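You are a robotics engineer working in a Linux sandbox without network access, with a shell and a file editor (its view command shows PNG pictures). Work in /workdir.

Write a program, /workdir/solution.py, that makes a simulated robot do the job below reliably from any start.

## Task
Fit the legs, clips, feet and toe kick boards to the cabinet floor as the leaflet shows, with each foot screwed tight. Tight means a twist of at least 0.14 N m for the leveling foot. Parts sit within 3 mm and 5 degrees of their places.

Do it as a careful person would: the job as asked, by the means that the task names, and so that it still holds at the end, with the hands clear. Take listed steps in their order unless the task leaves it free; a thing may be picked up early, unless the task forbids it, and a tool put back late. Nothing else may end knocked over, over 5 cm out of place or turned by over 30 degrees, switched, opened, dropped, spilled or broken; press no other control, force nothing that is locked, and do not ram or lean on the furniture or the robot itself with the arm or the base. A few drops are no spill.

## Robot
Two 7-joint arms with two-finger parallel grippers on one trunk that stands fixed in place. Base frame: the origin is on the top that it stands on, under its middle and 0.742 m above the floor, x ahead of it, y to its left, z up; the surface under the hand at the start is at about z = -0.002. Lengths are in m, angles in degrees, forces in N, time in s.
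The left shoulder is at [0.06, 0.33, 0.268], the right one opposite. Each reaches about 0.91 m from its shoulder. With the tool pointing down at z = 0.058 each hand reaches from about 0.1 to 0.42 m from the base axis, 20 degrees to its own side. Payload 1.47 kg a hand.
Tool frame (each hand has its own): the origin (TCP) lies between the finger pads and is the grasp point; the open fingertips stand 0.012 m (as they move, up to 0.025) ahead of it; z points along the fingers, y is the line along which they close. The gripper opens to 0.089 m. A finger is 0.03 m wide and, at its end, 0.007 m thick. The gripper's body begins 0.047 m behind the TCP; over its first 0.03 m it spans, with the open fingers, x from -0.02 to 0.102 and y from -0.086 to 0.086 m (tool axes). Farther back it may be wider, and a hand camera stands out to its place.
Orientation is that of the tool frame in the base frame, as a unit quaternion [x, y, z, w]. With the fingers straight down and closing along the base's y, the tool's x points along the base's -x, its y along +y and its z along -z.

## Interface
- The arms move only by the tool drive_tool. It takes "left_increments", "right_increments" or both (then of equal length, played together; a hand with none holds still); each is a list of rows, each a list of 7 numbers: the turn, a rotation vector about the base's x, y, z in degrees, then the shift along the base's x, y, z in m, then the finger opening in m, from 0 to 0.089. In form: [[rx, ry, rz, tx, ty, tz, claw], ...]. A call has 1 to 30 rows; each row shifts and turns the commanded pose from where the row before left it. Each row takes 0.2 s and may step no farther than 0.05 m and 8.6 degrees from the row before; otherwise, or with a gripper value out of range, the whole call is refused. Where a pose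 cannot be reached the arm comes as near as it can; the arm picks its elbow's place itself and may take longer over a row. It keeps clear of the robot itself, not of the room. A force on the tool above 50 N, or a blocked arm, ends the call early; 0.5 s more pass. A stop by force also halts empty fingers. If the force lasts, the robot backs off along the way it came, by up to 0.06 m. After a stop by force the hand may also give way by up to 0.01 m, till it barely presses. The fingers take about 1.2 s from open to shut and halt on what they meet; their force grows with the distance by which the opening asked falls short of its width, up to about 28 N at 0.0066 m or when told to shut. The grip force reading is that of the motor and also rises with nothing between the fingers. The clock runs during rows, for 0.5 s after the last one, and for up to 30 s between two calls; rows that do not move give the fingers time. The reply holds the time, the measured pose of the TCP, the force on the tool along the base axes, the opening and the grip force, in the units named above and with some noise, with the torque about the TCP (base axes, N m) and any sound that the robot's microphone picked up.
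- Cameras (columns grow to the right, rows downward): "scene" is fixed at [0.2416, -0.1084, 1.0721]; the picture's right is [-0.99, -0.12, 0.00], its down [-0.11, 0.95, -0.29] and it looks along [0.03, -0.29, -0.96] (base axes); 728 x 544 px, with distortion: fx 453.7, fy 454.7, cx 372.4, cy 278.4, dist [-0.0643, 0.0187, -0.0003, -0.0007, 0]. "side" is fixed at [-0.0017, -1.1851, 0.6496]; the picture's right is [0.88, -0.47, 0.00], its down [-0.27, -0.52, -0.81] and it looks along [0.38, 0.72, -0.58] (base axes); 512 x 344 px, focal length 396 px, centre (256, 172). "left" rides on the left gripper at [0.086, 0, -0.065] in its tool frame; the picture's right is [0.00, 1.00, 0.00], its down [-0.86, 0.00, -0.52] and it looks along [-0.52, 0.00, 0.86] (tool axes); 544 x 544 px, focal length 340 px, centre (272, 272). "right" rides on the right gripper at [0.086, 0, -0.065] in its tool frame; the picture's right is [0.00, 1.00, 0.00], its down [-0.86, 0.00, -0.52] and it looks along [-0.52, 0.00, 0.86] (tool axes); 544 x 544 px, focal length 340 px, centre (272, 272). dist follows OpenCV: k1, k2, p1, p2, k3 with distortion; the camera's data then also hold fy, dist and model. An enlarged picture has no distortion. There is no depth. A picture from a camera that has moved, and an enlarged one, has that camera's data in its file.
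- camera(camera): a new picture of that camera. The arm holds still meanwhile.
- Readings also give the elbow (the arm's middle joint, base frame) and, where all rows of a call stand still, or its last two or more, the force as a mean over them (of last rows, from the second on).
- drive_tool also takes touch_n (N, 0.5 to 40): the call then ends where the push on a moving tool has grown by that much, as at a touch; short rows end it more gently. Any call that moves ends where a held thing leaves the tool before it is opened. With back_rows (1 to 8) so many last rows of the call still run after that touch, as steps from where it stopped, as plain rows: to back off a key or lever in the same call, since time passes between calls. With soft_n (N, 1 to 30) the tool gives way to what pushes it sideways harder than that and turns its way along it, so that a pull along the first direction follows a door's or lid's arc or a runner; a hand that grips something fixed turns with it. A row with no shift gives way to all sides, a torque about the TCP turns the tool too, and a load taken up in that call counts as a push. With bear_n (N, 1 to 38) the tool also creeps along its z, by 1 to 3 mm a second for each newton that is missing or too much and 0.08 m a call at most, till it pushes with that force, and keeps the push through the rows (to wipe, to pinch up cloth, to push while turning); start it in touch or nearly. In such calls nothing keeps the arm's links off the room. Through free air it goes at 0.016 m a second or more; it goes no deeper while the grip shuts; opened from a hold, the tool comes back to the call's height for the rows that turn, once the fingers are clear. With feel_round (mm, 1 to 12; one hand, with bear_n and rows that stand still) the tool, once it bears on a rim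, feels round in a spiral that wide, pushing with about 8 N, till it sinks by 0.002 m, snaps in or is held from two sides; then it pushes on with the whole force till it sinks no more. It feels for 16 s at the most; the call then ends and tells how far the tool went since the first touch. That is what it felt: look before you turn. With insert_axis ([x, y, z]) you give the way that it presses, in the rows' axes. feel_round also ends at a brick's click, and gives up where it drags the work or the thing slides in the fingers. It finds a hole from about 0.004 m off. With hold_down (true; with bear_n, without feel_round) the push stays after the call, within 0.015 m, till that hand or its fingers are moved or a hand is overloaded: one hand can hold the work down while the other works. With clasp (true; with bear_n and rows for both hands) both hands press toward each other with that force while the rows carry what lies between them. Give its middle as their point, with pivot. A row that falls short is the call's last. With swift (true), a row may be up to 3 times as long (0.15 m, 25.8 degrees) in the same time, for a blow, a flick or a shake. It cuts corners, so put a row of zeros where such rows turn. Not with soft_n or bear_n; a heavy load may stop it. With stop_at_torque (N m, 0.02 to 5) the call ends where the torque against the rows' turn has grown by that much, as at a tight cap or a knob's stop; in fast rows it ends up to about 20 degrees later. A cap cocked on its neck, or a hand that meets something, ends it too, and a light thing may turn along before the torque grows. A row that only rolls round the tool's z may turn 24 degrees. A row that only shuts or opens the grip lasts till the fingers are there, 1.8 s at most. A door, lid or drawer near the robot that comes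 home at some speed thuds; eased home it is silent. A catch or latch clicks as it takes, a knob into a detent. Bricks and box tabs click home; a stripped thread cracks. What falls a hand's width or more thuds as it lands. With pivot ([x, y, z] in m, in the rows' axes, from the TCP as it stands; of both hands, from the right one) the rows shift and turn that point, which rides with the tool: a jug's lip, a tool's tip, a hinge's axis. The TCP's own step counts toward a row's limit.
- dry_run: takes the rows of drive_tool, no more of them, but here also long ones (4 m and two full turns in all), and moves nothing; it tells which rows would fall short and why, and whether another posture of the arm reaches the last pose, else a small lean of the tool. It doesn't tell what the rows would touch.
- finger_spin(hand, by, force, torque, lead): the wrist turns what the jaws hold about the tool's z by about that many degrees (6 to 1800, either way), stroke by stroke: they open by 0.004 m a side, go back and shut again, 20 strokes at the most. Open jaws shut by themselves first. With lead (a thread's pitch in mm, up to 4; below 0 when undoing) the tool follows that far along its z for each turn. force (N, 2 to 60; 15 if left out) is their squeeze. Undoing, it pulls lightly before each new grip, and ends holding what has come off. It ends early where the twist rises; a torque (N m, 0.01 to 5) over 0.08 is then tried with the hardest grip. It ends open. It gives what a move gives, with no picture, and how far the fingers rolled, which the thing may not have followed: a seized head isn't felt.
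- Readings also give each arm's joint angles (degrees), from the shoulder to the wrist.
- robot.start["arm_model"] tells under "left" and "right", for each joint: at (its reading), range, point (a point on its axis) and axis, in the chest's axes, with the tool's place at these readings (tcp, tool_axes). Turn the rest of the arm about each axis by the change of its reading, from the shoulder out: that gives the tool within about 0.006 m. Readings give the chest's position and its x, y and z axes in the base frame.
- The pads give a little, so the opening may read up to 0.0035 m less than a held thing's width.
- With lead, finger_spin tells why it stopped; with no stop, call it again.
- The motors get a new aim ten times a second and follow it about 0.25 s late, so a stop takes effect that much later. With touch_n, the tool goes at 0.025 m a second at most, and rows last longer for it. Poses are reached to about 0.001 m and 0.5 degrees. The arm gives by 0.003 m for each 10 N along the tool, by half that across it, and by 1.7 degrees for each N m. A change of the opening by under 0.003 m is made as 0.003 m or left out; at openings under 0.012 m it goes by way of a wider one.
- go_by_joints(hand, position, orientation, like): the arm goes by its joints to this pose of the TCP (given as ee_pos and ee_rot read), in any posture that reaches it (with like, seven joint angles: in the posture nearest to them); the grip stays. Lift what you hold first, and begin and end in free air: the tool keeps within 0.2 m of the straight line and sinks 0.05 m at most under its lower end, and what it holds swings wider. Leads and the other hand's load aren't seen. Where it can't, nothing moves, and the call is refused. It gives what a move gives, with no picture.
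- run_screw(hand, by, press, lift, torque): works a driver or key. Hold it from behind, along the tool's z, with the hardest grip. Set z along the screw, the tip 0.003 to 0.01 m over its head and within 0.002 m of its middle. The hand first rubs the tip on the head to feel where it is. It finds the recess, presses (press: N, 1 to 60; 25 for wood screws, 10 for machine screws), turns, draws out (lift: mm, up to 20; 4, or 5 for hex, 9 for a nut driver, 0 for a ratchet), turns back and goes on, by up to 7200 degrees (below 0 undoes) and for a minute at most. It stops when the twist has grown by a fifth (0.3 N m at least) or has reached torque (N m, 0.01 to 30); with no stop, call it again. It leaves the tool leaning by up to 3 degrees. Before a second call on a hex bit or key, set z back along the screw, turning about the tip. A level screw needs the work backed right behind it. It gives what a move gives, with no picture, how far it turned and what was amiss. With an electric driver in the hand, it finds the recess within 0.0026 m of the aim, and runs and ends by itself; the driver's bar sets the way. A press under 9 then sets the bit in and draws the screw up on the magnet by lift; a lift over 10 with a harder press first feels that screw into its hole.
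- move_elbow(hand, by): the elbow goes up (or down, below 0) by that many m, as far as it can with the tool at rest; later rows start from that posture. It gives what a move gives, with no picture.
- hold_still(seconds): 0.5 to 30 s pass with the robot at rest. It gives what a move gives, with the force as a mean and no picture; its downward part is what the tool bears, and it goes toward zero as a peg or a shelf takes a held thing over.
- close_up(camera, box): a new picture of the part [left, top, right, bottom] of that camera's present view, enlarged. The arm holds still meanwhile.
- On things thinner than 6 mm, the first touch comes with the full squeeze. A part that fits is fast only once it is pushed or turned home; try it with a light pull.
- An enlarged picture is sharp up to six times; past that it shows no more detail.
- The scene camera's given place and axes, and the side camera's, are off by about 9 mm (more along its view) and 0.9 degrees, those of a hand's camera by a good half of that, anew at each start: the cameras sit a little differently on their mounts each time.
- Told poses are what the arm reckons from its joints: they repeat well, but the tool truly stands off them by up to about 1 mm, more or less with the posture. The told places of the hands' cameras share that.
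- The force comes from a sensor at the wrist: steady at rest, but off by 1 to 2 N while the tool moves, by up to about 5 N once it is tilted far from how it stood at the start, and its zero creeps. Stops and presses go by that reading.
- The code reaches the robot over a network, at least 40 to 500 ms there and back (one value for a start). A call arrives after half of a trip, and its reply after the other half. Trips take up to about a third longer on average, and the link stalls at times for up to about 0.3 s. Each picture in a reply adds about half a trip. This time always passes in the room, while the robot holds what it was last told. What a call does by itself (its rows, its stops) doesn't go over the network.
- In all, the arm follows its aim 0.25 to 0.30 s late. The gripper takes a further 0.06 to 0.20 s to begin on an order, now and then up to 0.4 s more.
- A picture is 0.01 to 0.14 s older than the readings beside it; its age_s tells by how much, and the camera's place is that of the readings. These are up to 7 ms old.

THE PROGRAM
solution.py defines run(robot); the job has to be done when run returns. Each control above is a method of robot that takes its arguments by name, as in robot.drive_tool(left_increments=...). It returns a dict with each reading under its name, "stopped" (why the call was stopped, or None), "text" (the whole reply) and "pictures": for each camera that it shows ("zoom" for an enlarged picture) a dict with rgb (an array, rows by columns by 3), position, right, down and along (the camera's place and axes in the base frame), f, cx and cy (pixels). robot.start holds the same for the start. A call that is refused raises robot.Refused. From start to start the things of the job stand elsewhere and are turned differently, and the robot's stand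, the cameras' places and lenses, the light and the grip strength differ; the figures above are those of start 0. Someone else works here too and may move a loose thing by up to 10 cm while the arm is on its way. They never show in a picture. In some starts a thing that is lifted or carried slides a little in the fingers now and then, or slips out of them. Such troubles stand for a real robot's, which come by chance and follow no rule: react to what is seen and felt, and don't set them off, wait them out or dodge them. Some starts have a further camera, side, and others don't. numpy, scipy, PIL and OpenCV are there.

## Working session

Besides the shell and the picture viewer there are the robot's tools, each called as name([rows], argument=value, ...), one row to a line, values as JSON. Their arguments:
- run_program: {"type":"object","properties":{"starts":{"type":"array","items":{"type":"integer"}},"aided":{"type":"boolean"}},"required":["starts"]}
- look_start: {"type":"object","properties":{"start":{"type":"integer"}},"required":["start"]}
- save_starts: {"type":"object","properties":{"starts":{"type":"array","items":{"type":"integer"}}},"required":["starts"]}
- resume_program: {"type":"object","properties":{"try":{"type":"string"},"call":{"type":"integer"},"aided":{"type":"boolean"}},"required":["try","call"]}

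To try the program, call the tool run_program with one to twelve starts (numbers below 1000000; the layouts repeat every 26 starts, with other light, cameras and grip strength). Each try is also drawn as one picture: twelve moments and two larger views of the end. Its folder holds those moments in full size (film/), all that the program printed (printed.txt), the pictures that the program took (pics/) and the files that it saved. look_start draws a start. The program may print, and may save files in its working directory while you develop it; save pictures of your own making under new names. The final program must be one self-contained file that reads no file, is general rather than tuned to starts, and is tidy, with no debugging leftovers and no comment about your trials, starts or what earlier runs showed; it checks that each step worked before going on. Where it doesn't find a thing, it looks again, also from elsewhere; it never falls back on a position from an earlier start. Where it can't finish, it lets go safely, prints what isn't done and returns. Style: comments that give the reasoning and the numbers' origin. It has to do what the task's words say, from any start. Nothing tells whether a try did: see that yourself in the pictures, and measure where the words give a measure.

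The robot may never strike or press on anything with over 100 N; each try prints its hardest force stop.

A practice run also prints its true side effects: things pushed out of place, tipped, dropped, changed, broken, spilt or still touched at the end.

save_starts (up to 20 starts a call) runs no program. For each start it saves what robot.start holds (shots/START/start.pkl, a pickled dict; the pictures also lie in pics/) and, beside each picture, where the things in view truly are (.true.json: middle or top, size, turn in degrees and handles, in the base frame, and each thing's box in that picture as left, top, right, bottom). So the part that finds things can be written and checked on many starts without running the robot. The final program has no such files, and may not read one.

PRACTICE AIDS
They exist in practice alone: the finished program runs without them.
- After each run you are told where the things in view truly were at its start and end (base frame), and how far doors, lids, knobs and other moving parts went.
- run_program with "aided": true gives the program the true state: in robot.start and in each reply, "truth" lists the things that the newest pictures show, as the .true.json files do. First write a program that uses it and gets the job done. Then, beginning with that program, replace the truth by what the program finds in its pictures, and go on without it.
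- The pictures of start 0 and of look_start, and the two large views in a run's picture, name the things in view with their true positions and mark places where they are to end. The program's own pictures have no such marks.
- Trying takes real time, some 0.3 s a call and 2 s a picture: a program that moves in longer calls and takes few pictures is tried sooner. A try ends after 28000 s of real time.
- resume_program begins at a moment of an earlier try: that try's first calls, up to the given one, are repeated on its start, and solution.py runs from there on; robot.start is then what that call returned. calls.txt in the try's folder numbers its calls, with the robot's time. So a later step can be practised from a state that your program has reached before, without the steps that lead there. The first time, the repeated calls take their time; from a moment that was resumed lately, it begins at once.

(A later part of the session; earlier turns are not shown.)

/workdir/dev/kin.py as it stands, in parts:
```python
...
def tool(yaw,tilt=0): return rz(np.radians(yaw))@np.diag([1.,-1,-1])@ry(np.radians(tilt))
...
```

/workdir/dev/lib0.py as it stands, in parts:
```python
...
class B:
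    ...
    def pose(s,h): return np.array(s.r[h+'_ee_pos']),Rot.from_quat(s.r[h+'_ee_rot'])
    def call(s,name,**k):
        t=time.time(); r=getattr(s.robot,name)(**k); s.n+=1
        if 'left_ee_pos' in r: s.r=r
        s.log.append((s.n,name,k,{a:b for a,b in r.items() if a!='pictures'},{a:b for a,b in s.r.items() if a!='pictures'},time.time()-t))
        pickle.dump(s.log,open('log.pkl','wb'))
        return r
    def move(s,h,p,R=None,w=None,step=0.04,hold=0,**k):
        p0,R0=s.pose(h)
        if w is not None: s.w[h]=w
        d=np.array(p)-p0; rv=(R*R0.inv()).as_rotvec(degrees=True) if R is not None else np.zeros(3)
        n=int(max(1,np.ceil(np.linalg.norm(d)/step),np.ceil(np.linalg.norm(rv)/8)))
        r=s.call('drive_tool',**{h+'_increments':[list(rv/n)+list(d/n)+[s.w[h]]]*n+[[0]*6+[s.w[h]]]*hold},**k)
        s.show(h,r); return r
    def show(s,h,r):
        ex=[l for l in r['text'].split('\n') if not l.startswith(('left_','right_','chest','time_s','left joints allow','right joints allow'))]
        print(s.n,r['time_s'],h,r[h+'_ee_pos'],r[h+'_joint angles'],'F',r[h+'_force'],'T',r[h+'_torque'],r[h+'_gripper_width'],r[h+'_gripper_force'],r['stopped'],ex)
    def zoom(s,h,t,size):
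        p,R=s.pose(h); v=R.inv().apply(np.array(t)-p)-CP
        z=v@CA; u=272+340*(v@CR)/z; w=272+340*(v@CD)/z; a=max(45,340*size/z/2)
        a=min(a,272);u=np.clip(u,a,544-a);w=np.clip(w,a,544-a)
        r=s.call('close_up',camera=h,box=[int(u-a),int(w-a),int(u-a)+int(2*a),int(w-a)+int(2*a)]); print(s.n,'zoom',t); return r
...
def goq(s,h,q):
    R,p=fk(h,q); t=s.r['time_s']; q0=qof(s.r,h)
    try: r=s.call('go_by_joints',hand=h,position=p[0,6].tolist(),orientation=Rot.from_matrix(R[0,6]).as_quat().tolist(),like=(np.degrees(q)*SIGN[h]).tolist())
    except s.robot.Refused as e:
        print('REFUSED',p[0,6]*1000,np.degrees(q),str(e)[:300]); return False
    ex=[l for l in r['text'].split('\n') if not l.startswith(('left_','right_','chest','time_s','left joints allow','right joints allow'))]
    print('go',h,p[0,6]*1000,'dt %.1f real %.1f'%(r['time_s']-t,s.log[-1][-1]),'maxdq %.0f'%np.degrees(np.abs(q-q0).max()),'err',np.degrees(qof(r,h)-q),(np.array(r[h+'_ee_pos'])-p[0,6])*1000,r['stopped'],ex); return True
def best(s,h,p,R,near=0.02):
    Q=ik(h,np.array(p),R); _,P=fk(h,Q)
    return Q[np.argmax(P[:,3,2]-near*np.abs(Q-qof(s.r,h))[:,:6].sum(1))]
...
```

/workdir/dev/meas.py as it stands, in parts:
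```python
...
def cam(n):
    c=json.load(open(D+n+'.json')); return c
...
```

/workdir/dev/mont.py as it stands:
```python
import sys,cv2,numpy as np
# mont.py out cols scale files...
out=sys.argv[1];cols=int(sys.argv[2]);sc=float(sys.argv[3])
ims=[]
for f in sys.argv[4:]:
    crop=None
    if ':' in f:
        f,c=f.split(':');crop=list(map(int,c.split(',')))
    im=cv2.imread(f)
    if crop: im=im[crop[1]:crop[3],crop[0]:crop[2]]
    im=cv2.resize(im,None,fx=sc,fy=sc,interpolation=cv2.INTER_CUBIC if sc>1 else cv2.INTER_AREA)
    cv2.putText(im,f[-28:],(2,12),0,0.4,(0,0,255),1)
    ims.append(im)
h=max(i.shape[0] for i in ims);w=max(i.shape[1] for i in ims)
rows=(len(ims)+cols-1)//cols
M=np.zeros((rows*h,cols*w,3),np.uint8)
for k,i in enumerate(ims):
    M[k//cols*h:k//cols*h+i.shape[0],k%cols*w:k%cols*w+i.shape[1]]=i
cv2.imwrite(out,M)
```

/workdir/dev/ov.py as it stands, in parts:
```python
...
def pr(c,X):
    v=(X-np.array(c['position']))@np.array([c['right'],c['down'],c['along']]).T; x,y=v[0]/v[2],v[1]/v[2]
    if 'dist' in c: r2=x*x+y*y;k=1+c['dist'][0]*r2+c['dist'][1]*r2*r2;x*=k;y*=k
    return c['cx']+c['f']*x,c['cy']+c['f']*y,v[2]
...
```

```bash
cd /workdir; d=$(ls -d runs/* | tail -1); echo $d; grep -v '^go ' $d/printed.txt | sed -E 's/ right//; s/\] \[[^]]*\] F/] F/; s/None \[\]//; s/, /,/g' | cut -c1-420 | tr -s ' ' | awk '!/TRUTH cabinet floor/ || !s[$0]++' | grep -v -E 'F \[-?0\.[0-9],-?0\.[0-9],-?0\.[0-9]\] T [^ ]* [0-9.]* 0\.[0-9] $'
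```

```text
runs/007_start0
7 12.6 [0.3145,-0.0704,0.0723] F [0.0,-0.1,0.3] T [-0.01,0.02,0.01] 0.03 27.6 
8 14.6 [0.3139,-0.071,0.231] F [-0.1,0.1,-0.5] T [-0.02,-0.01,-0.01] 0.03 28.0 
11 17.8 [0.372,-0.4262,0.2297] F [0.0,0.1,-0.5] T [-0.01,0.01,0.0] 0.03 28.0 
12 19.6 [0.3717,-0.4264,0.1162] F [0.0,0.0,-0.3] T [0.01,0.0,0.0] 0.03 27.5 
14 23.0 [0.3726,-0.4266,0.0934] F [-0.1,0.1,0.5] T [-0.01,0.05,0.01] 0.03 27.9 stopped in row 14 (right hand): the force on the tool changed by as much as was asked; the commanded pose now lies on the row's line,as far along as the tool got ["stopped in row 14 (right hand): the force on the tool changed by as much as was asked; the commanded pose now lies on the row's line,as far along as the tool got"]
 TRUTH cabinet floor [0.32,-0.337,0.018] -90.0 0 [-0.002,0.037]
 TRUTH cabinet leg [0.373,-0.427,0.062] -90.0 1 [0.019,0.105]
16 25.6 [0.3731,-0.4263,0.093] F [-0.2,0.3,0.7] T [-0.02,0.01,0.0] 0.03 28.3 stopped in row 10 (right hand): the force on the tool changed by as much as was asked; the commanded pose now lies on the row's line,as far along as the tool got ["stopped in row 10 (right hand): the force on the tool changed by as much as was asked; the commanded pose now lies on the row's line,as far along as the tool got"]
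 TRUTH cabinet leg [0.373,-0.427,0.062] -90.0 0 [0.019,0.104]
18 28.3 [0.3719,-0.4262,0.1049] F [0.2,0.1,-0.7] T [0.0,0.03,0.0] 0.03 28.4 
 TRUTH cabinet leg [0.372,-0.426,0.073] -90.0 0 [0.031,0.116]
20 31.0 [0.3726,-0.4263,0.0929] F [0.1,0.1,0.2] T [-0.01,0.03,0.0] 0.03 28.3 
 TRUTH cabinet leg [0.373,-0.427,0.062] -90.0 0 [0.019,0.104]
30 43.5 [0.2966,0.0173,0.0722] F [0.0,0.3,0.1] T [-0.03,0.03,0.0] 0.03 27.7 
31 45.7 [0.2969,0.0173,0.2307] F [0.1,0.1,-0.7] T [-0.01,0.02,-0.01] 0.03 27.9 
34 48.5 [0.3726,-0.2462,0.2306] F [0.2,0.1,-0.3] T [-0.01,0.02,0.0] 0.03 28.0 
35 50.3 [0.3718,-0.2461,0.1168] F [0.2,-0.1,-0.2] T [0.01,0.05,0.0] 0.03 27.8 
37 52.0 [0.3716,-0.2461,0.1113] F [-0.7,0.1,0.1] T [0.01,0.05,0.01] 0.03 28.4 stopped in row 6 (right hand): the force on the tool changed by as much as was asked; the commanded pose now lies on the row's line,as far along as the tool got ["stopped in row 6 (right hand): the force on the tool changed by as much as was asked; the commanded pose now lies on the row's line,as far along as the tool got"]
 TRUTH cabinet leg [0.372,-0.246,0.077] 0.0 3 [0.034,0.12]
39 54.7 [0.3715,-0.247,0.0994] F [-3.3,0.2,0.4] T [-0.04,0.23,-0.05] 0.03 28.1 
 TRUTH cabinet floor [0.321,-0.337,0.018] -90.0 0 [-0.002,0.037]
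 TRUTH cabinet leg [0.372,-0.247,0.065] 0.0 2 [0.022,0.108]
41 57.4 [0.3726,-0.2467,0.1115] F [0.0,0.0,-0.7] T [0.0,0.01,-0.01] 0.03 27.6 
 TRUTH cabinet floor [0.322,-0.337,0.018] -90.0 0 [-0.002,0.037]
 TRUTH cabinet leg [0.373,-0.247,0.077] 0.0 2 [0.034,0.12]
43 60.2 [0.3724,-0.2468,0.0997] F [-0.1,0.0,-0.3] T [0.0,0.03,0.0] 0.03 28.2 
 TRUTH cabinet leg [0.374,-0.247,0.062] 0.0 0 [0.019,0.104]
53 71.6 [0.2659,-0.7814,0.0238] F [0.1,0.4,0.1] T [-0.03,0.03,0.0] 0.0399 27.0 
54 74.2 [0.2661,-0.7811,0.2302] F [-0.1,0.2,-0.3] T [-0.02,-0.02,0.01] 0.0399 26.7 
57 77.4 [0.3725,-0.4279,0.2002] F [-0.2,0.3,-0.2] T [-0.04,-0.03,-0.01] 0.0399 27.1 
58 78.8 [0.3723,-0.4277,0.1346] F [-0.1,0.3,0.0] T [-0.03,-0.01,0.01] 0.0399 27.3 
60 80.7 [0.3727,-0.4278,0.1297] F [-0.3,0.1,0.8] T [0.0,0.01,-0.01] 0.0399 26.8 stopped in row 6 (right hand): the force on the tool changed by as much as was asked; the commanded pose now lies on the row's line,as far along as the tool got ["stopped in row 6 (right hand): the force on the tool changed by as much as was asked; the commanded pose now lies on the row's line,as far along as the tool got"]
 TRUTH toe kick clip [0.385,-0.428,0.111] 89.0 0 [0.104,0.118]
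62 92.4 [0.3729,-0.4306,0.124] F [-0.5,0.3,1.3] T [0.01,0.0,-0.01] 0.0399 27.2 stopped in row 3 (right hand): it sank and bears again,or is held from two sides; the commanded pose is now the measured one ['the right tool went since the first touch: [-0.0003,-0.0023,-0.0056]','stopped in row 3 (right hand): it sank and bears again,or is held from two sides; the commanded pose is now the measured one']
 TRUTH toe kick clip [0.385,-0.431,0.106] 90.0 1 [0.098,0.113]
64 93.6 [0.3736,-0.4304,0.1231] F [0.1,0.2,-0.6] T [0.01,0.02,0.0] 0.0399 26.7 stopped in row 3 (right hand): the force on the tool changed by as much as was asked; the commanded pose now lies on the row's line,as far along as the tool got ["stopped in row 3 (right hand): the force on the tool changed by as much as was asked; the commanded pose now lies on the row's line,as far along as the tool got"]
 TRUTH toe kick clip [0.386,-0.431,0.105] 90.0 1 [0.097,0.112]
66 95.8 [0.3746,-0.4309,0.1211] F [-1.8,2.9,11.3] T [0.11,0.14,0.0] 0.0399 27.6 
 TRUTH toe kick clip [0.387,-0.431,0.103] 90.0 1 [0.095,0.11]
68 96.7 [0.3739,-0.4309,0.1212] F [1.0,0.8,0.8] T [0.08,-0.05,0.01] 0.0399 27.0 
 TRUTH toe kick clip [0.384,-0.427,0.102] 90.0 3 [0.093,0.111]
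78 110.0 [0.373,-0.8273,0.0235] F [0.0,0.0,0.2] T [0.0,0.0,-0.01] 0.0399 28.1 
79 112.4 [0.373,-0.827,0.2299] F [0.4,-0.2,-0.4] T [0.03,0.06,-0.01] 0.0399 28.0 
82 116.6 [0.3746,-0.247,0.2005] F [0.2,0.1,-0.1] T [-0.01,0.03,-0.01] 0.0399 27.8 
83 118.0 [0.3738,-0.2469,0.1354] F [0.1,0.0,0.1] T [0.0,0.01,0.0] 0.0399 28.2 
85 120.0 [0.3742,-0.2468,0.1282] F [0.1,0.0,-0.5] T [0.01,0.02,0.0] 0.0399 27.6 stopped in row 7 (right hand): the force on the tool changed by as much as was asked; the commanded pose now lies on the row's line,as far along as the tool got ["stopped in row 7 (right hand): the force on the tool changed by as much as was asked; the commanded pose now lies on the row's line,as far along as the tool got"]
 TRUTH toe kick clip [0.385,-0.247,0.11] 90.0 0 [0.102,0.117]
87 137.3 [0.3753,-0.2465,0.1211] F [0.5,-0.3,6.3] T [-0.02,-0.07,0.01] 0.0399 27.9 None ['the right tool went since the first touch: [-0.0009,0.0004,-0.0062]']
 TRUTH toe kick clip [0.386,-0.247,0.103] 88.0 0 [0.095,0.11]
89 138.4 [0.3748,-0.2462,0.1208] F [0.4,0.1,-0.3] T [0.0,0.0,0.0] 0.0399 28.1 stopped in row 3 (right hand): the force on the tool changed by as much as was asked; the commanded pose now lies on the row's line,as far along as the tool got ["stopped in row 3 (right hand): the force on the tool changed by as much as was asked; the commanded pose now lies on the row's line,as far along as the tool got"]
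 TRUTH toe kick clip [0.386,-0.247,0.102] 89.0 0 [0.095,0.11]
91 140.7 [0.3746,-0.2467,0.1192] F [-2.4,-0.7,13.6] T [-0.06,0.14,-0.01] 0.0399 27.8 
 TRUTH toe kick clip [0.385,-0.247,0.101] 89.0 0 [0.093,0.108]
93 141.6 [0.3737,-0.2472,0.1191] F [2.3,0.1,2.3] T [0.02,-0.11,0.02] 0.0399 28.1 
 TRUTH toe kick clip [0.384,-0.247,0.101] 89.0 0 [0.093,0.108]
103 154.9 [0.232,-0.7098,0.0454] F [0.1,0.1,0.3] T [-0.01,0.02,0.0] 0.0441 27.0 
104 157.4 [0.2316,-0.7095,0.2301] F [-0.1,0.4,-0.1] T [-0.06,-0.01,0.0] 0.0261 1.1 stopped in row 8 (right hand): the held thing left the tool; the commanded pose is now the measured one ['heard: thud','stopped in row 8 (right hand): the held thing left the tool; the commanded pose is now the measured one']
107 160.2 [0.3723,-0.4275,0.2003] F [0.1,0.1,-0.2] T [-0.02,0.02,-0.01] 0.0 21.5 
108 161.4 [0.372,-0.4278,0.1565] F [0.1,0.0,0.1] T [0.0,0.01,0.0] 0.0 21.4 
110 165.2 [0.3725,-0.4277,0.128] F [0.1,0.0,0.4] T [-0.01,0.01,-0.01] 0.0 21.3 stopped in row 15 (right hand): the force on the tool changed by as much as was asked; the commanded pose now lies on the row's line,as far along as the tool got ["stopped in row 15 (right hand): the force on the tool changed by as much as was asked; the commanded pose now lies on the row's line,as far along as the tool got"]
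112 167.4 [0.3725,-0.4277,0.128] F [0.2,0.1,0.1] T [-0.01,0.05,-0.01] 0.0 21.7 the jaws are shut,and hold nothing ['fingers rolled: 0.0','strokes: 0','stopped: the jaws are shut,and hold nothing']
114 169.6 [0.3725,-0.4277,0.128] F [0.1,0.2,0.2] T [-0.02,0.03,-0.01] 0.0 21.3 the jaws are shut,and hold nothing ['fingers rolled: 0.0','strokes: 0','stopped: the jaws are shut,and hold nothing']
116 171.7 [0.3725,-0.4277,0.128] F [0.1,0.1,0.2] T [-0.02,0.03,-0.01] 0.0 21.1 the jaws are shut,and hold nothing ['fingers rolled: 0.0','strokes: 0','stopped: the jaws are shut,and hold nothing']
126 183.6 [0.3651,-0.721,0.0454] F [0.0,0.1,0.2] T [-0.02,0.01,0.0] 0.0435 27.5 
127 186.0 [0.3653,-0.7218,0.231] F [0.1,0.1,-0.5] T [-0.01,0.02,-0.01] 0.0435 27.5 
130 189.4 [0.3726,-0.2475,0.1997] F [0.1,0.1,-0.2] T [-0.01,0.0,-0.01] 0.0435 26.9 
131 190.6 [0.3725,-0.2471,0.1558] F [0.1,0.2,-0.2] T [-0.03,0.02,0.01] 0.0435 27.1 
133 193.1 [0.3733,-0.2471,0.1427] F [0.3,-0.1,0.8] T [0.05,-0.02,0.0] 0.0435 26.8 stopped in row 10 (right hand): the force on the tool changed by as much as was asked; the commanded pose now lies on the row's line,as far along as the tool got ["stopped in row 10 (right hand): the force on the tool changed by as much as was asked; the commanded pose now lies on the row's line,as far along as the tool got"]
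 TRUTH leveling foot [0.373,-0.247,0.113] 125.0 1 [0.095,0.131]
135 197.0 [0.3725,-0.2469,0.1403] F [-0.1,1.1,0.8] T [0.18,0.03,0.01] 0.0435 26.7 
 TRUTH leveling foot [0.373,-0.247,0.111] -155.0 1 [0.093,0.128]
139 203.3 [0.3726,-0.2473,0.1398] F [0.1,0.1,0.1] T [-0.01,0.02,0.0] 0.0441 27.3 
140 207.1 [0.3728,-0.2477,0.1374] F [0.1,-0.6,3.7] T [-0.01,-0.02,0.02] 0.0441 27.8 
 TRUTH leveling foot [0.374,-0.247,0.108] -75.0 0 [0.09,0.126]
144 213.1 [0.3728,-0.2475,0.1372] F [0.2,0.0,0.2] T [0.0,0.03,-0.01] 0.0432 27.1 
145 216.9 [0.3731,-0.2477,0.1346] F [-0.2,0.0,3.1] T [-0.02,0.01,0.03] 0.0432 27.1 
 TRUTH leveling foot [0.374,-0.247,0.106] 5.0 0 [0.088,0.123]
149 223.3 [0.3728,-0.2471,0.1331] F [-0.1,-0.1,0.3] T [0.01,-0.01,0.0] 0.0441 27.0 
150 227.9 [0.3728,-0.2477,0.1309] F [-0.3,-0.4,3.1] T [0.02,0.04,0.02] 0.0441 27.5 
 TRUTH leveling foot [0.373,-0.247,0.103] 84.0 0 [0.086,0.121]
154 234.2 [0.3726,-0.2472,0.1307] F [0.0,0.1,0.1] T [-0.02,0.0,0.0] 0.0435 27.3 
155 236.4 [0.3732,-0.2471,0.1299] F [0.3,0.6,0.8] T [-0.02,-0.02,-0.03] 0.0435 27.3 stopped in row 5 (right hand): the torque grew by the amount asked; the commanded pose is now the measured one ['stopped in row 5 (right hand): the torque grew by the amount asked; the commanded pose is now the measured one']
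 TRUTH leveling foot [0.373,-0.248,0.103] -2.0 0 [0.085,0.12]
 TRUTH leveling foot [0.374,-0.247,0.103] -2.0 0 [0.085,0.12]
165 247.4 [0.3274,-0.1466,0.0881] F [0.4,-0.1,-0.1] T [0.05,-0.04,-0.02] 0.012 27.7 
166 249.2 [0.3269,-0.1472,0.2308] F [0.1,0.0,-2.3] T [-0.01,0.02,0.0] 0.012 27.8 
169 252.2 [0.4214,-0.337,0.23] F [0.0,0.0,-2.4] T [0.0,0.0,0.0] 0.012 28.1 
170 254.0 [0.4291,-0.3366,0.1397] F [2.8,0.9,24.7] T [-0.03,0.5,0.01] 0.012 28.0 
172 255.4 [0.4282,-0.3367,0.1341] F [-2.7,-0.4,-0.4] T [-0.07,0.17,0.0] 0.012 27.9 stopped in row 4 (right hand): the force on the tool changed by as much as was asked; the commanded pose now lies on the row's line,as far along as the tool got ["stopped in row 4 (right hand): the force on the tool changed by as much as was asked; the commanded pose now lies on the row's line,as far along as the tool got"]
 TRUTH toe kick board [0.421,-0.336,0.108] 90.0 1 [0.061,0.155]
175 258.2 [0.4315,-0.3368,0.1325] F [-6.2,0.1,20.6] T [0.02,0.94,0.0] 0.0123 27.7 
 TRUTH toe kick board [0.424,-0.336,0.107] 90.0 2 [0.06,0.154]
177 259.1 [0.4306,-0.3368,0.1334] F [-2.8,0.1,7.8] T [-0.02,0.38,0.0] 0.012 28.1 
178 261.1 [0.4293,-0.3367,0.134] F [1.0,-0.2,0.3] T [0.04,0.03,-0.02] 0.0297 0.5 
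 TRUTH toe kick board [0.427,-0.337,0.103] 90.0 28 [0.056,0.151]
 
```

```bash
cd /workdir/runs/007_start0/pics; ls *.png | tr '\n' ' '; python3 /workdir/dev/mont.py /workdir/v/a.jpg 5 0.7 $(ls *_zoom.png | sed -n '1p;3p;7p;15p;17p;19p;22p;25p;30p;31p;32p;41p;48p;49p') $(ls *_right.png | sed -n '2p')
```

```text
000_left.png 000_right.png 000_scene.png 000_side.png 007_zoom.png 011_zoom.png 015_zoom.png 018_zoom.png 020_zoom.png 023_zoom.png 027_zoom.png 035_zoom.png 039_zoom.png 043_zoom.png 046_zoom.png 048_zoom.png 051_zoom.png 055_zoom.png 063_zoom.png 067_zoom.png 071_zoom.png 074_zoom.png 077_zoom.png 079_zoom.png 081_zoom.png 086_zoom.png 093_zoom.png 097_zoom.png 101_zoom.png 104_zoom.png 107_zoom.png 109_zoom.png 111_zoom.png 115_zoom.png 123_zoom.png 126_zoom.png 131_zoom.png 133_zoom.png 135_zoom.png 137_zoom.png 140_zoom.png 143_zoom.png 149_zoom.png 152_zoom.png 156_zoom.png 159_zoom.png 161_zoom.png 167_zoom.png 172_zoom.png 178_zoom.png 184_zoom.png 187_zoom.png 193_zoom.png 196_zoom.png 200_right.png 202_right.png 203_zoom.png 205_zoom.png 210_zoom.png 211_right.png 
```

View /workdir/v/a.jpg

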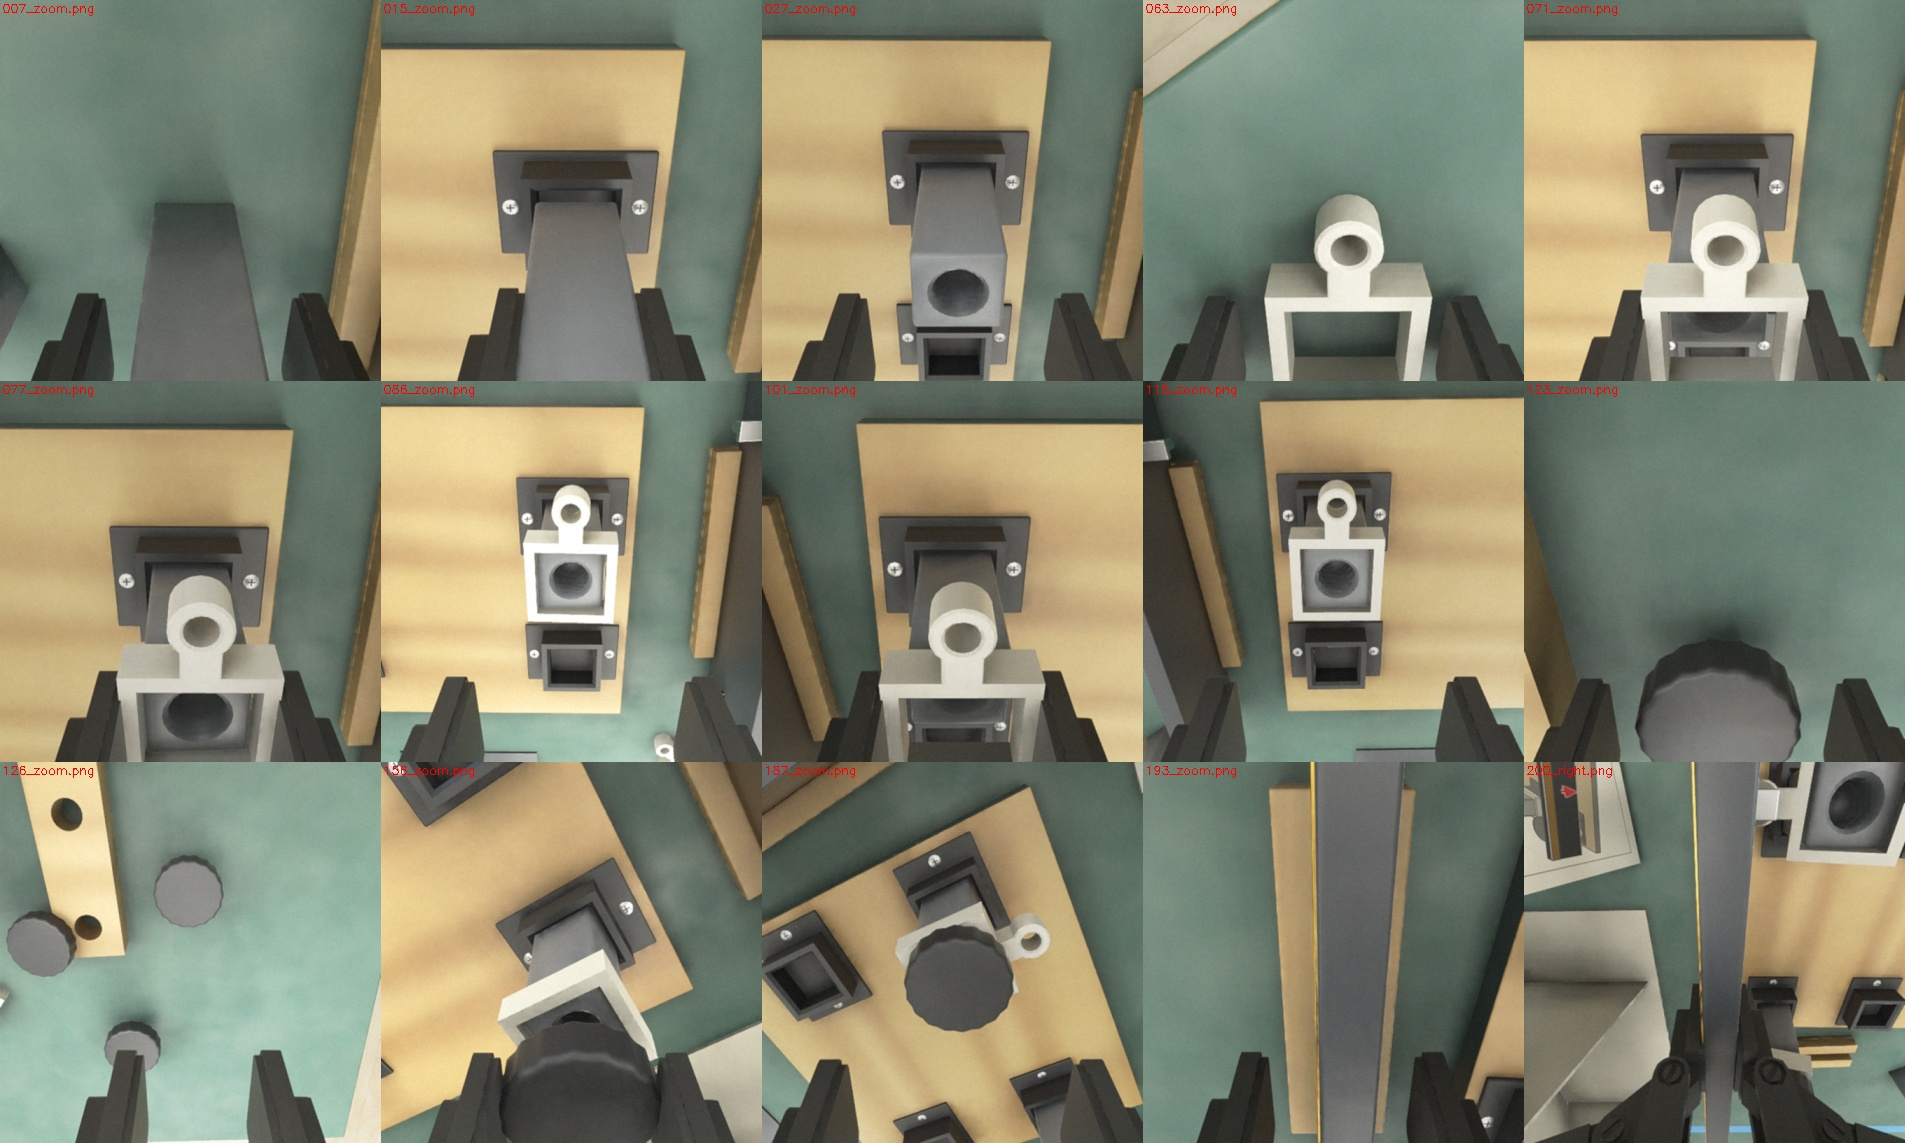

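```bash
cd /workdir
python3 - <<'E'
s=open('/workdir/dev/lib0.py').read()
a=s.index('    def show');b=s.index('    def zoom')
s=s[:a]+'''    def show(s,h,r):
        ex=[l[:90] for l in r['text'].split('\\n') if not l.startswith(('left_','right_','chest','time_s','left joints allow','right joints allow','stopped'))]
        R=Rot.from_quat(r[h+'_ee_rot']).as_matrix()
        print(s.n,r['time_s'],np.array(r[h+'_ee_pos'])*1000,'yaw %.1f'%np.degrees(np.arctan2(R[1,0],R[0,0])),'F',*r[h+'_force'],'T',*r[h+'_torque'],'w',r[h+'_gripper_width'],(r['stopped'] or '').replace('(right hand)','').split(';')[0][:60],ex or '')
'''+s[b:]
s+='''
def rel(b,h,d,w=None,n=None,hold=0,rot=(0,0,0),**k):
    if w is not None: b.w[h]=w
    d=np.array(d,float); n=n or int(max(1,np.ceil(np.linalg.norm(d)/0.025)))
    r=b.call('drive_tool',**{h+'_increments':[list(np.array(rot)/n)+list(d/n)+[b.w[h]]]*n+[[0]*6+[b.w[h]]]*hold},**k); b.show(h,r); return r
def pic(b,h,name=None):
    r=b.call('close_up',camera=h,box=[102,120,442,460])
    print('   TRUTH',*[(t['name'][-5:],t['centre'],t['yaw'],t['tilt']) for t in r['truth'] if np.linalg.norm(np.array(t['centre'][:2])-b.pose(h)[0][:2])<(0.03 if t['name']!=name else 1)])
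B.rel=rel;B.pic=pic
'''
open('/workdir/dev/lib0.py','w').write(s)
E
sed -n 82,90p runs/007_start0/calls.txt
cat > solution.py <<'E'
import sys; sys.path.insert(0,'/workdir/dev')
from lib0 import *
def run(robot):
    b=B(robot); h='right'; Z=-0.002; b.w[h]=0
    rel=lambda *a,**k:b.rel(h,*a,**k)
    def over(x,y,z,yaw): b.goq(h,b.best(h,[x,y,z],tool(yaw),0.05)); b.move(h,[x,y,z],Rot.from_matrix(tool(yaw)),hold=1)
    b.pic(h)
    for i in range(32):
        r=rel([0,0,-0.003],hold=1)
        if i%4==3: b.pic(h)
        if r['right_force'][2]>38 or r['right_ee_pos'][2]<0.065: break
    b.pic(h)
    rel([0,0,r['right_force'][2]*0.00045]); rel([0,0,0],0.056); rel([0,0,0.2-b.pose(h)[0][2]]); b.pic(h)
    rel([0,0,0],0.06); over(0.366,-0.72,0.2,0); rel([0,0,Z+0.047-0.2],hold=1); rel([0,0,0],0.0,hold=1); rel([0,0,0.15])
    over(0.3738,-0.247,0.2,0); rel([0,0,Z+0.158-0.2],hold=1)
    rel([0,0,-0.03],n=15,touch_n=4); b.pic(h)
    for i in range(4):
        r=b.call('finger_spin',hand=h,by=500,force=25,torque=0.18,lead=3); b.show(h,r); b.pic(h,'cabinet floor')
    print(r['text'])
    rel([0,0,0],0.0,hold=1)
    for i in range(14):
        r=rel([0,0,0],rot=(0,0,-3),hold=1)
        if r['right_torque'][2]>0.8: break
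    b.pic(h,'cabinet floor')
    print(' '*2000)
E
```

```text
82 116.6 s drive_tool
83 118.0 s drive_tool
84 118.0 s close_up
85 120.0 s drive_tool
86 120.1 s close_up
87 137.3 s drive_tool
88 137.3 s close_up
89 138.4 s drive_tool
90 138.5 s close_up
```

resume_program(try="007_start0", call=83, aided=true)

```text
start 0: the program ran to its end; ended at 308 s after 72 calls; force stops 0; side effects: kick foot3 is still touched; kick floor is still touched; picture: runs/008_start0/film.png
truly, at the start (base frame, m): cabinet floor middle [0.32, -0.337, 0.018], turned -90.0 degrees; cabinet leg middle [0.086, -0.201, 0.041], turned 29.0 degrees; toe kick clip middle [0.363, -0.825, 0.005], turned -104.0 degrees; cabinet leg middle [0.314, -0.07, 0.041], turned -90.0 degrees; toe kick clip middle [0.144, -0.527, 0.005], turned 143.0 degrees; cabinet leg middle [0.297, 0.017, 0.041], turned 16.0 degrees; toe kick clip middle [0.259, -0.791, 0.005], turned -30.0 degrees; cabinet leg middle [0.156, -0.091, 0.041], turned 37.0 degrees; toe kick clip middle [0.454, -0.785, 0.005], turned -35.0 degrees; toe kick board middle [0.328, -0.154, 0.048], turned -176.0 degrees; toe kick board middle [0.339, -0.53, 0.048], turned 3.0 degrees; leveling foot middle [0.197, -0.609, 0.02], turned -153.0 degrees; leveling foot middle [0.105, -0.663, 0.016], turned 11.0 degrees; leveling foot middle [0.233, -0.709, 0.016], turned -85.0 degrees; leveling foot middle [0.366, -0.72, 0.016], turned -25.0 degrees; leaflet middle [0.588, -0.132, 0.131], turned 91.0 degrees
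truly, at the end (base frame, m): cabinet floor middle [0.282, -0.299, 0.018], turned -120.0 degrees; cabinet leg middle [0.086, -0.201, 0.041], turned 29.0 degrees; toe kick clip middle [0.381, -0.253, 0.046], turned 57.0 degrees; cabinet leg middle [0.282, -0.403, 0.062], turned -120.0 degrees; toe kick clip middle [0.144, -0.527, 0.005], turned 143.0 degrees; cabinet leg middle [0.372, -0.247, 0.062], turned -33.0 degrees; toe kick clip middle [0.291, -0.408, 0.102], turned 60.0 degrees; cabinet leg middle [0.156, -0.091, 0.041], turned 37.0 degrees; toe kick clip middle [0.454, -0.785, 0.005], turned -35.0 degrees; toe kick board middle [0.332, -0.134, 0.048], turned 169.0 degrees; toe kick board middle [0.339, -0.53, 0.048], turned 3.0 degrees; leveling foot middle [0.197, -0.609, 0.02], turned -153.0 degrees; leveling foot middle [0.105, -0.663, 0.016], turned 11.0 degrees; leveling foot middle [0.233, -0.709, 0.016], turned -85.0 degrees; leveling foot middle [0.372, -0.247, 0.101], turned -59.0 degrees; board stand middle [0.334, -0.126, 0.007], turned -11.0 degrees
w -155.6 F 0.1 -0.6 -0.1 T 0.05 0.05 0.48 w 0.0435  
69 305.8 [ 373.  -246.   135.5] yaw -158.3 F 0.1 0.2 -0.4 T 0.07 0.03 0.45 w 0.0435  
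70 306.8 [ 372.5 -246.1  135.5] yaw -160.9 F 0.6 -1.7 -0.1 T -0.01 0.04 0.78 w 0.0435  
71 307.8 [ 372.9 -246.1  135.5] yaw -164.0 F 0.9 -1.1 -0.4 T 0.0 -0.02 0.81 w 0.0441  
   TRUTH ('floor', [0.282, -0.299, 0.018], -120.0, 0) (' clip', [0.381, -0.253, 0.046], 57.0, 1) ('t leg', [0.372, -0.247, 0.062], -33.0, 1) (' foot', [0.372, -0.247, 0.101], -59.0, 1)
```

```bash
cd /workdir; d=$(ls -d runs/* | tail -1); echo $d; grep -v -E '^(go |left_|right_|chest)' $d/printed.txt | tr -s ' '
```

```text
runs/008_start0
 TRUTH (' clip', [0.384, -0.247, 0.117], 90.0, 0) ('t leg', [0.374, -0.247, 0.062], 0.0, 0)
2 119.0 [ 374.2 -247. 132.5] yaw -0.1 F 0.3 0.0 -0.2 T 0.01 0.05 0.0 w 0.0399 
3 120.0 [ 374.3 -246.8 129.3] yaw -0.1 F 0.0 0.0 0.0 T -0.01 0.04 0.0 w 0.0399 
4 121.0 [ 375.2 -246.6 128.2] yaw -0.1 F -1.0 -0.3 4.2 T -0.02 0.05 0.0 w 0.0399 
5 122.0 [ 375.7 -246.4 127.1] yaw -0.1 F -1.9 -0.6 8.2 T -0.04 0.08 -0.01 w 0.0399 
 TRUTH (' clip', [0.386, -0.247, 0.109], 90.0, 0) ('t leg', [0.375, -0.247, 0.062], 0.0, 1)
7 123.1 [ 376. -246.5 126.2] yaw -0.1 F -2.7 -0.7 11.8 T -0.05 0.13 -0.01 w 0.0399 
8 124.1 [ 376.7 -246.7 125.3] yaw -0.1 F -3.8 0.0 16.3 T -0.05 0.18 -0.01 w 0.0399 
9 125.1 [ 376.3 -246.3 122.8] yaw -0.1 F -3.4 -0.9 16.5 T -0.03 0.2 -0.01 w 0.0399 
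10 126.0 [ 376.8 -246.1 119.2] yaw -0.1 F -3.6 -1.1 16.1 T -0.05 0.16 -0.02 w 0.0399 
 TRUTH (' clip', [0.387, -0.246, 0.101], 90.0, 0) ('t leg', [0.375, -0.247, 0.062], 0.0, 2)
12 127.1 [ 376.9 -246.5 116.8] yaw -0.1 F -4.0 0.0 16.8 T -0.04 0.17 -0.02 w 0.0399 
13 128.1 [ 376.4 -246.4 113.9] yaw -0.1 F -3.9 -0.9 16.9 T -0.05 0.19 -0.01 w 0.0399 
14 129.1 [ 377. -246.3 110.7] yaw -0.1 F -4.9 -0.1 17.3 T -0.05 0.24 -0.02 w 0.0399 
15 130.1 [ 376.9 -246.5 108.1] yaw -0.1 F -4.3 0.3 17.4 T -0.03 0.15 -0.02 w 0.0399 
 TRUTH (' clip', [0.388, -0.247, 0.09], 90.0, 0) ('t leg', [0.376, -0.247, 0.062], 0.0, 2)
17 131.1 [ 376.3 -246.3 104.2] yaw 0.0 F -5.6 0.1 17.1 T -0.01 0.22 -0.02 w 0.0399 
18 132.1 [ 376.1 -246.3 101.5] yaw 0.0 F -5.7 0.2 17.4 T -0.04 0.23 -0.03 w 0.0399 
19 133.1 [ 375.9 -246.5 98.3] yaw 0.0 F -5.5 0.6 17.0 T -0.02 0.21 -0.02 w 0.0399 
20 134.1 [ 375.7 -246.3 94.5] yaw -0.1 F -6.2 -1.1 16.9 T -0.04 0.25 -0.02 w 0.0399 
 TRUTH (' clip', [0.386, -0.247, 0.076], 90.0, 0) ('t leg', [0.375, -0.247, 0.061], 0.0, 0)
22 135.2 [ 375.8 -246.5 91.9] yaw -0.1 F -6.8 0.3 17.2 T -0.03 0.29 -0.03 w 0.0399 
23 136.2 [ 375.8 -246.7 88.6] yaw -0.1 F -6.7 0.5 17.2 T 0.0 0.26 -0.03 w 0.0399 
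24 137.2 [ 375.8 -246.5 85.6] yaw -0.1 F -6.9 0.6 17.4 T 0.0 0.3 -0.03 w 0.0399 
25 138.2 [ 375.5 -246.3 82.6] yaw -0.1 F -7.1 0.3 17.4 T 0.03 0.3 -0.04 w 0.0399 
 TRUTH (' clip', [0.386, -0.247, 0.064], 90.0, 0) ('t leg', [0.375, -0.247, 0.061], 0.0, 0)
27 139.2 [ 375.6 -246.6 79.8] yaw -0.1 F -7.0 0.5 17.5 T 0.02 0.25 -0.04 w 0.0399 
28 140.2 [ 375.7 -246.3 76.6] yaw -0.1 F -6.9 -1.3 17.8 T -0.02 0.25 -0.05 w 0.0399 
29 141.2 [ 375.5 -246.6 74.3] yaw -0.1 F -5.2 0.0 17.5 T 0.01 0.21 -0.04 w 0.0399 
30 142.2 [ 375.7 -246.6 70.8] yaw -0.1 F -7.1 0.5 17.6 T 0.0 0.22 -0.05 w 0.0399 
 TRUTH (' clip', [0.386, -0.247, 0.052], 90.0, 0) ('t leg', [0.375, -0.247, 0.061], 0.0, 0)
32 143.2 [ 375.8 -246.7 67.5] yaw -0.1 F -4.9 0.7 17.0 T 0.0 0.19 -0.05 w 0.0399 
33 144.2 [ 375.5 -246.7 64.1] yaw -0.0 F -6.4 0.7 17.1 T 0.01 0.22 -0.03 w 0.0399 
 TRUTH (' clip', [0.386, -0.247, 0.045], 90.0, 0) ('t leg', [0.375, -0.247, 0.061], 0.0, 0)
35 145.1 [ 374.3 -247.4 64.8] yaw -0.1 F 2.4 0.5 -1.1 T 0.03 -0.07 -0.02 w 0.0399 
36 146.3 [ 374.3 -247.4 64.8] yaw -0.1 F 0.2 0.0 0.1 T 0.01 0.03 0.01 w 0.0561 
37 148.1 [ 373.3 -247.5 199.9] yaw -0.1 F 0.2 0.1 0.2 T -0.01 0.04 -0.01 w 0.0561 
 TRUTH (' clip', [0.385, -0.247, 0.046], 90.0, 0) ('t leg', [0.374, -0.247, 0.062], 0.0, 0)
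39 149.2 [ 373.5 -247.5 199.8] yaw -0.1 F 0.0 0.1 0.1 T -0.02 0.02 0.0 w 0.06 
41 153.9 [ 365.5 -721. 199.8] yaw -0.1 F 0.3 -0.1 0.1 T 0.01 0.05 0.0 w 0.06 
42 156.1 [ 365.3 -720.7 45.2] yaw -0.1 F 0.1 -0.1 0.2 T 0.0 0.01 -0.01 w 0.06 
43 158.0 [ 365.2 -720.8 45.4] yaw -0.1 F -0.1 0.0 0.3 T 0.0 -0.01 0.0 w 0.0435 
44 159.8 [ 365. -720.8 195.3] yaw -0.1 F 0.2 0.1 -0.5 T -0.02 0.03 0.0 w 0.0435 
46 163.0 [ 374.7 -247.1 200.6] yaw 0.1 F 0.1 0.1 -0.3 T -0.02 0.02 -0.01 w 0.0435 
47 164.2 [ 373.5 -247. 156.1] yaw 0.1 F 0.0 0.1 -0.3 T -0.02 0.01 0.0 w 0.0435 
48 166.5 [ 373.9 -247.1 144.3] yaw 0.1 F -0.3 -0.3 0.5 T -0.06 0.05 -0.01 w 0.0435 stopped in row 9 : the force on the tool changed by as much 
 TRUTH (' clip', [0.386, -0.247, 0.046], 90.0, 0) ('t leg', [0.375, -0.247, 0.062], 0.0, 0) (' foot', [0.375, -0.247, 0.113], -26.0, 1)
50 198.3 [ 373.9 -246.7 140.3] yaw -140.0 F 0.0 0.0 0.1 T 0.0 0.01 0.0 w 0.0645 ['fingers rolled: 500.0', 'strokes: 4']
 TRUTH ('floor', [0.322, -0.337, 0.018], -90.0, 0) (' clip', [0.385, -0.247, 0.046], 88.0, 0) ('t leg', [0.375, -0.247, 0.062], -2.0, 0) (' foot', [0.375, -0.247, 0.109], -166.0, 0)
52 239.8 [ 373.6 -246.7 137.2] yaw -100.1 F -0.1 0.0 -0.1 T 0.0 -0.01 0.0 w 0.0645 ['fingers rolled: 500.0', 'strokes: 4']
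 TRUTH ('floor', [0.322, -0.337, 0.018], -90.0, 0) (' clip', [0.385, -0.247, 0.046], 88.0, 0) ('t leg', [0.375, -0.247, 0.062], -2.0, 0) (' foot', [0.375, -0.247, 0.104], 54.0, 0)
54 279.7 [ 372.5 -245.9 135.3] yaw -119.6 F 0.4 0.2 -0.3 T -0.04 0.07 0.0 w 0.0645 the twist at the wrist rose to the torque asked for ['fingers rolled: 390.0', 'strokes: 4']
 TRUTH ('floor', [0.322, -0.337, 0.018], -90.0, 0) (' clip', [0.385, -0.247, 0.046], 91.0, 0) ('t leg', [0.375, -0.247, 0.062], 1.0, 0) (' foot', [0.375, -0.247, 0.101], -25.0, 0)
56 293.1 [ 372.7 -245.9 135.6] yaw -126.4 F 0.1 -0.2 -0.4 T 0.03 0.02 0.0 w 0.0645 the twist at the wrist rose to the torque asked for ['fingers rolled: 1.0', 'strokes: 2']
 TRUTH ('floor', [0.321, -0.336, 0.018], -91.0, 0) (' clip', [0.385, -0.247, 0.046], 89.0, 0) ('t leg', [0.375, -0.247, 0.062], -1.0, 0) (' foot', [0.375, -0.247, 0.101], -27.0, 0)
time_s: 293.1
fingers rolled: 1.0
strokes: 2
stopped: the twist at the wrist rose to the torque asked for
58 294.9 [ 372.7 -245.9 135.7] yaw -126.4 F 0.1 -0.2 -0.2 T 0.03 0.03 0.0 w 0.0435 
59 295.9 [ 372.9 -245.9 135.7] yaw -128.9 F 0.8 -0.4 -0.2 T 0.03 0.03 0.29 w 0.0435 
60 296.9 [ 372.7 -245.8 135.7] yaw -131.2 F 2.3 -0.8 -0.3 T 0.0 -0.06 0.68 w 0.0435 
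61 297.9 [ 372.5 -245.8 135.6] yaw -134.7 F 0.4 0.1 0.0 T 0.08 0.11 0.3 w 0.0435 
62 298.9 [ 372.6 -245.5 135.6] yaw -137.4 F 0.1 0.6 -0.2 T 0.12 0.07 0.44 w 0.0435 
63 299.9 [ 372.7 -245.4 135.6] yaw -140.6 F 0.1 0.3 0.2 T 0.22 0.14 0.33 w 0.0435 
64 300.9 [ 372.9 -246.6 135.7] yaw -143.8 F 0.6 -0.2 -0.4 T 0.08 0.06 0.32 w 0.0435 
65 301.9 [ 372.9 -246.5 135.6] yaw -146.5 F 0.0 -0.4 -0.4 T 0.05 0.06 0.45 w 0.0435 
66 302.9 [ 372.9 -246.4 135.6] yaw -149.6 F 0.4 -0.8 -0.4 T 0.04 0.04 0.44 w 0.0435 
67 303.8 [ 372.9 -246.3 135.6] yaw -152.6 F 0.1 -0.1 -0.1 T 0.06 0.06 0.44 w 0.0435 
68 304.8 [ 372.9 -246.2 135.6] yaw -155.6 F 0.1 -0.6 -0.1 T 0.05 0.05 0.48 w 0.0435 
69 305.8 [ 373. -246. 135.5] yaw -158.3 F 0.1 0.2 -0.4 T 0.07 0.03 0.45 w 0.0435 
70 306.8 [ 372.5 -246.1 135.5] yaw -160.9 F 0.6 -1.7 -0.1 T -0.01 0.04 0.78 w 0.0435 
71 307.8 [ 372.9 -246.1 135.5] yaw -164.0 F 0.9 -1.1 -0.4 T 0.0 -0.02 0.81 w 0.0441 
 TRUTH ('floor', [0.282, -0.299, 0.018], -120.0, 0) (' clip', [0.381, -0.253, 0.046], 57.0, 1) ('t leg', [0.372, -0.247, 0.062], -33.0, 1) (' foot', [0.372, -0.247, 0.101], -59.0, 1)
 
```

```bash
cd /workdir
python3 - <<'E'
import pickle,glob,numpy as np,json,sys,cv2
sys.path.insert(0,'dev')
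from scipy.spatial.transform import Rotation as Rot
np.set_printoptions(precision=3,suppress=True,linewidth=150)
S=set()
for f in sorted(glob.glob('shots/*/start.pkl')):
    d=pickle.load(open(f,'rb'))
    for h in('left','right'):
        c=d['pictures'][h];R=Rot.from_quat(d[h+'_ee_rot']).as_matrix()
        S.add(str((c['f'],c['cx'],c['cy'],c['rgb'].shape,'dist' in c,np.round(R.T@(c['position']-d[h+'_ee_pos']),3)+0,np.round(R.T@c['along'],2)+0)))
print(*S,sep='\n')
import meas
from meas import *
from kin import *
L=pickle.load(open('runs/004_start0/log.pkl','rb'))
def intool(n,k,pts,ax):
    r=L[k][4];R=Rot.from_quat(r['right_ee_rot']).as_matrix();p=np.array(r['right_ee_pos']);c=cam(n);o,Rc=pose(c,np.zeros(6))
    for name,uv in pts:
        d=R.T@Rc@np.array([(uv[0]-c['cx'])/c['f'],(uv[1]-c['cy'])/c['f'],1]);oo=R.T@(o-p);print(name,np.round((oo-d*oo[ax]/d[ax])*1000),end='; ')
    print()
intool('045_zoom',37,[('cam',(676-544,236)),('cam',(649-544,271)),('cam',(683-544,297)),('cam',(710-544,262)),('boom',(778-544,350)),('box',(948-544,281)),('box',(948-544,352)),('body',(797-544,215)),('body',(897-544,220)),('fl',(770-544,420)),('fl',(910-544,420))],1)
intool('048_zoom',39,[('tip',(1283-1088,97)),('tip',(1270-1088,97)),('tip',(1438-1088,109)),('back',(1258-1088,114)),('piv',(1260-1088,176)),('kn',(1198-1088,238)),('kn',(1506-1088,256)),('root',(1260-1088,270)),('body',(1262-1088,215)),('body',(1443-1088,225)),('plug',(1444-1088,440))],0)
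intool('050_zoom',41,[('tip',(236,624-544)),('piv',(212,702-544)),('kn',(141,750-544)),('kn',(391,765-544))],0)
for s in(14,21):
    im=cv2.imread(f'shots/{s}/pics/000_scene.png')
ims=[]
import ov
for f,crop in(('shots/14/pics/000_scene',(150,380,400,544)),('runs/005_start0/pics/098_left',(170,90,370,544)),('runs/005_start0/pics/103_right',(180,160,380,544)),('shots/21/pics/000_scene',(430,0,630,260))):
    im=cv2.resize(cv2.imread(f+'.png'),None,fx=2,fy=2);c=json.load(open(f+'.json'))
    def ln(P,col): cv2.polylines(im,[np.int32([np.array(ov.pr(c,np.array(p))[:2])*2 for p in P])],False,col,1)
    a=np.linspace(0,6.3,30)
    for z in(0,.045): ln(np.c_[.05*np.cos(a),.05*np.sin(a),a*0+z],(0,0,255))
    ln([(.06,.025,.1),(.06,-.025,.1),(-.08,-.025,.1),(-.08,.025,.1),(.06,.025,.1)],(0,255,0)); ln([(0,0,0),(0,0,.1),(0,0,.4)],(0,255,255));ln([(0,0,.1),(-.06,0,.4)],(255,0,255))
    im=im[2*crop[1]:2*crop[3],2*crop[0]:2*crop[2]];ims.append(cv2.copyMakeBorder(im,0,908-im.shape[0],0,0,0))
cv2.imwrite('v/a.jpg',cv2.resize(np.hstack(ims),None,fx=.7,fy=.7))
E
```

```text
(340.0, 272.0, 272.0, (544, 544, 3), False, array([ 0.086,  0.001, -0.065]), array([-0.52,  0.  ,  0.86]))
(340.0, 272.0, 272.0, (544, 544, 3), False, array([ 0.087,  0.001, -0.064]), array([-0.51,  0.  ,  0.86]))
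(340.0, 272.0, 272.0, (544, 544, 3), False, array([ 0.087,  0.001, -0.064]), array([-0.52,  0.  ,  0.85]))
(340.0, 272.0, 272.0, (544, 544, 3), False, array([ 0.087,  0.001, -0.064]), array([-0.52,  0.  ,  0.86]))
(340.0, 272.0, 272.0, (544, 544, 3), False, array([ 0.087,  0.001, -0.066]), array([-0.52,  0.  ,  0.85]))
(340.0, 272.0, 272.0, (544, 544, 3), False, array([ 0.087,  0.001, -0.065]), array([-0.52,  0.  ,  0.86]))
(340.0, 272.0, 272.0, (544, 544, 3), False, array([ 0.087,  0.001, -0.066]), array([-0.52,  0.  ,  0.86]))
(340.0, 272.0, 272.0, (544, 544, 3), False, array([ 0.087,  0.   , -0.064]), array([-0.52,  0.  ,  0.86]))
(340.0, 272.0, 272.0, (544, 544, 3), False, array([ 0.087,  0.   , -0.065]), array([-0.52,  0.  ,  0.86]))
cam [ 99.   0. -65.]; cam [111.   0. -84.]; cam [ 92.   0. -97.]; cam [ 79.   0. -78.]; boom [  39.    0. -121.]; box [-53.   0. -81.]; box [ -54.    0. -117.]; body [ 33.   0. -50.]; body [-24.   0. -50.]; fl [  40.    0. -155.]; fl [ -34.    0. -152.]; 
tip [ 0. 49. 14.]; tip [ 0. 56. 13.]; tip [  0. -43.  13.]; back [ 0. 62.  3.]; piv [  0.  58. -32.]; kn [  0.  90. -67.]; kn [  0. -83. -67.]; root [  0.  55. -82.]; body [  0.  56. -53.]; body [  0. -47. -52.]; plug [   0.  -49. -162.]; 
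tip [ 0. 25. 25.]; piv [  0.  36. -21.]; kn [  0.  74. -49.]; kn [  0. -68. -49.]; 
```

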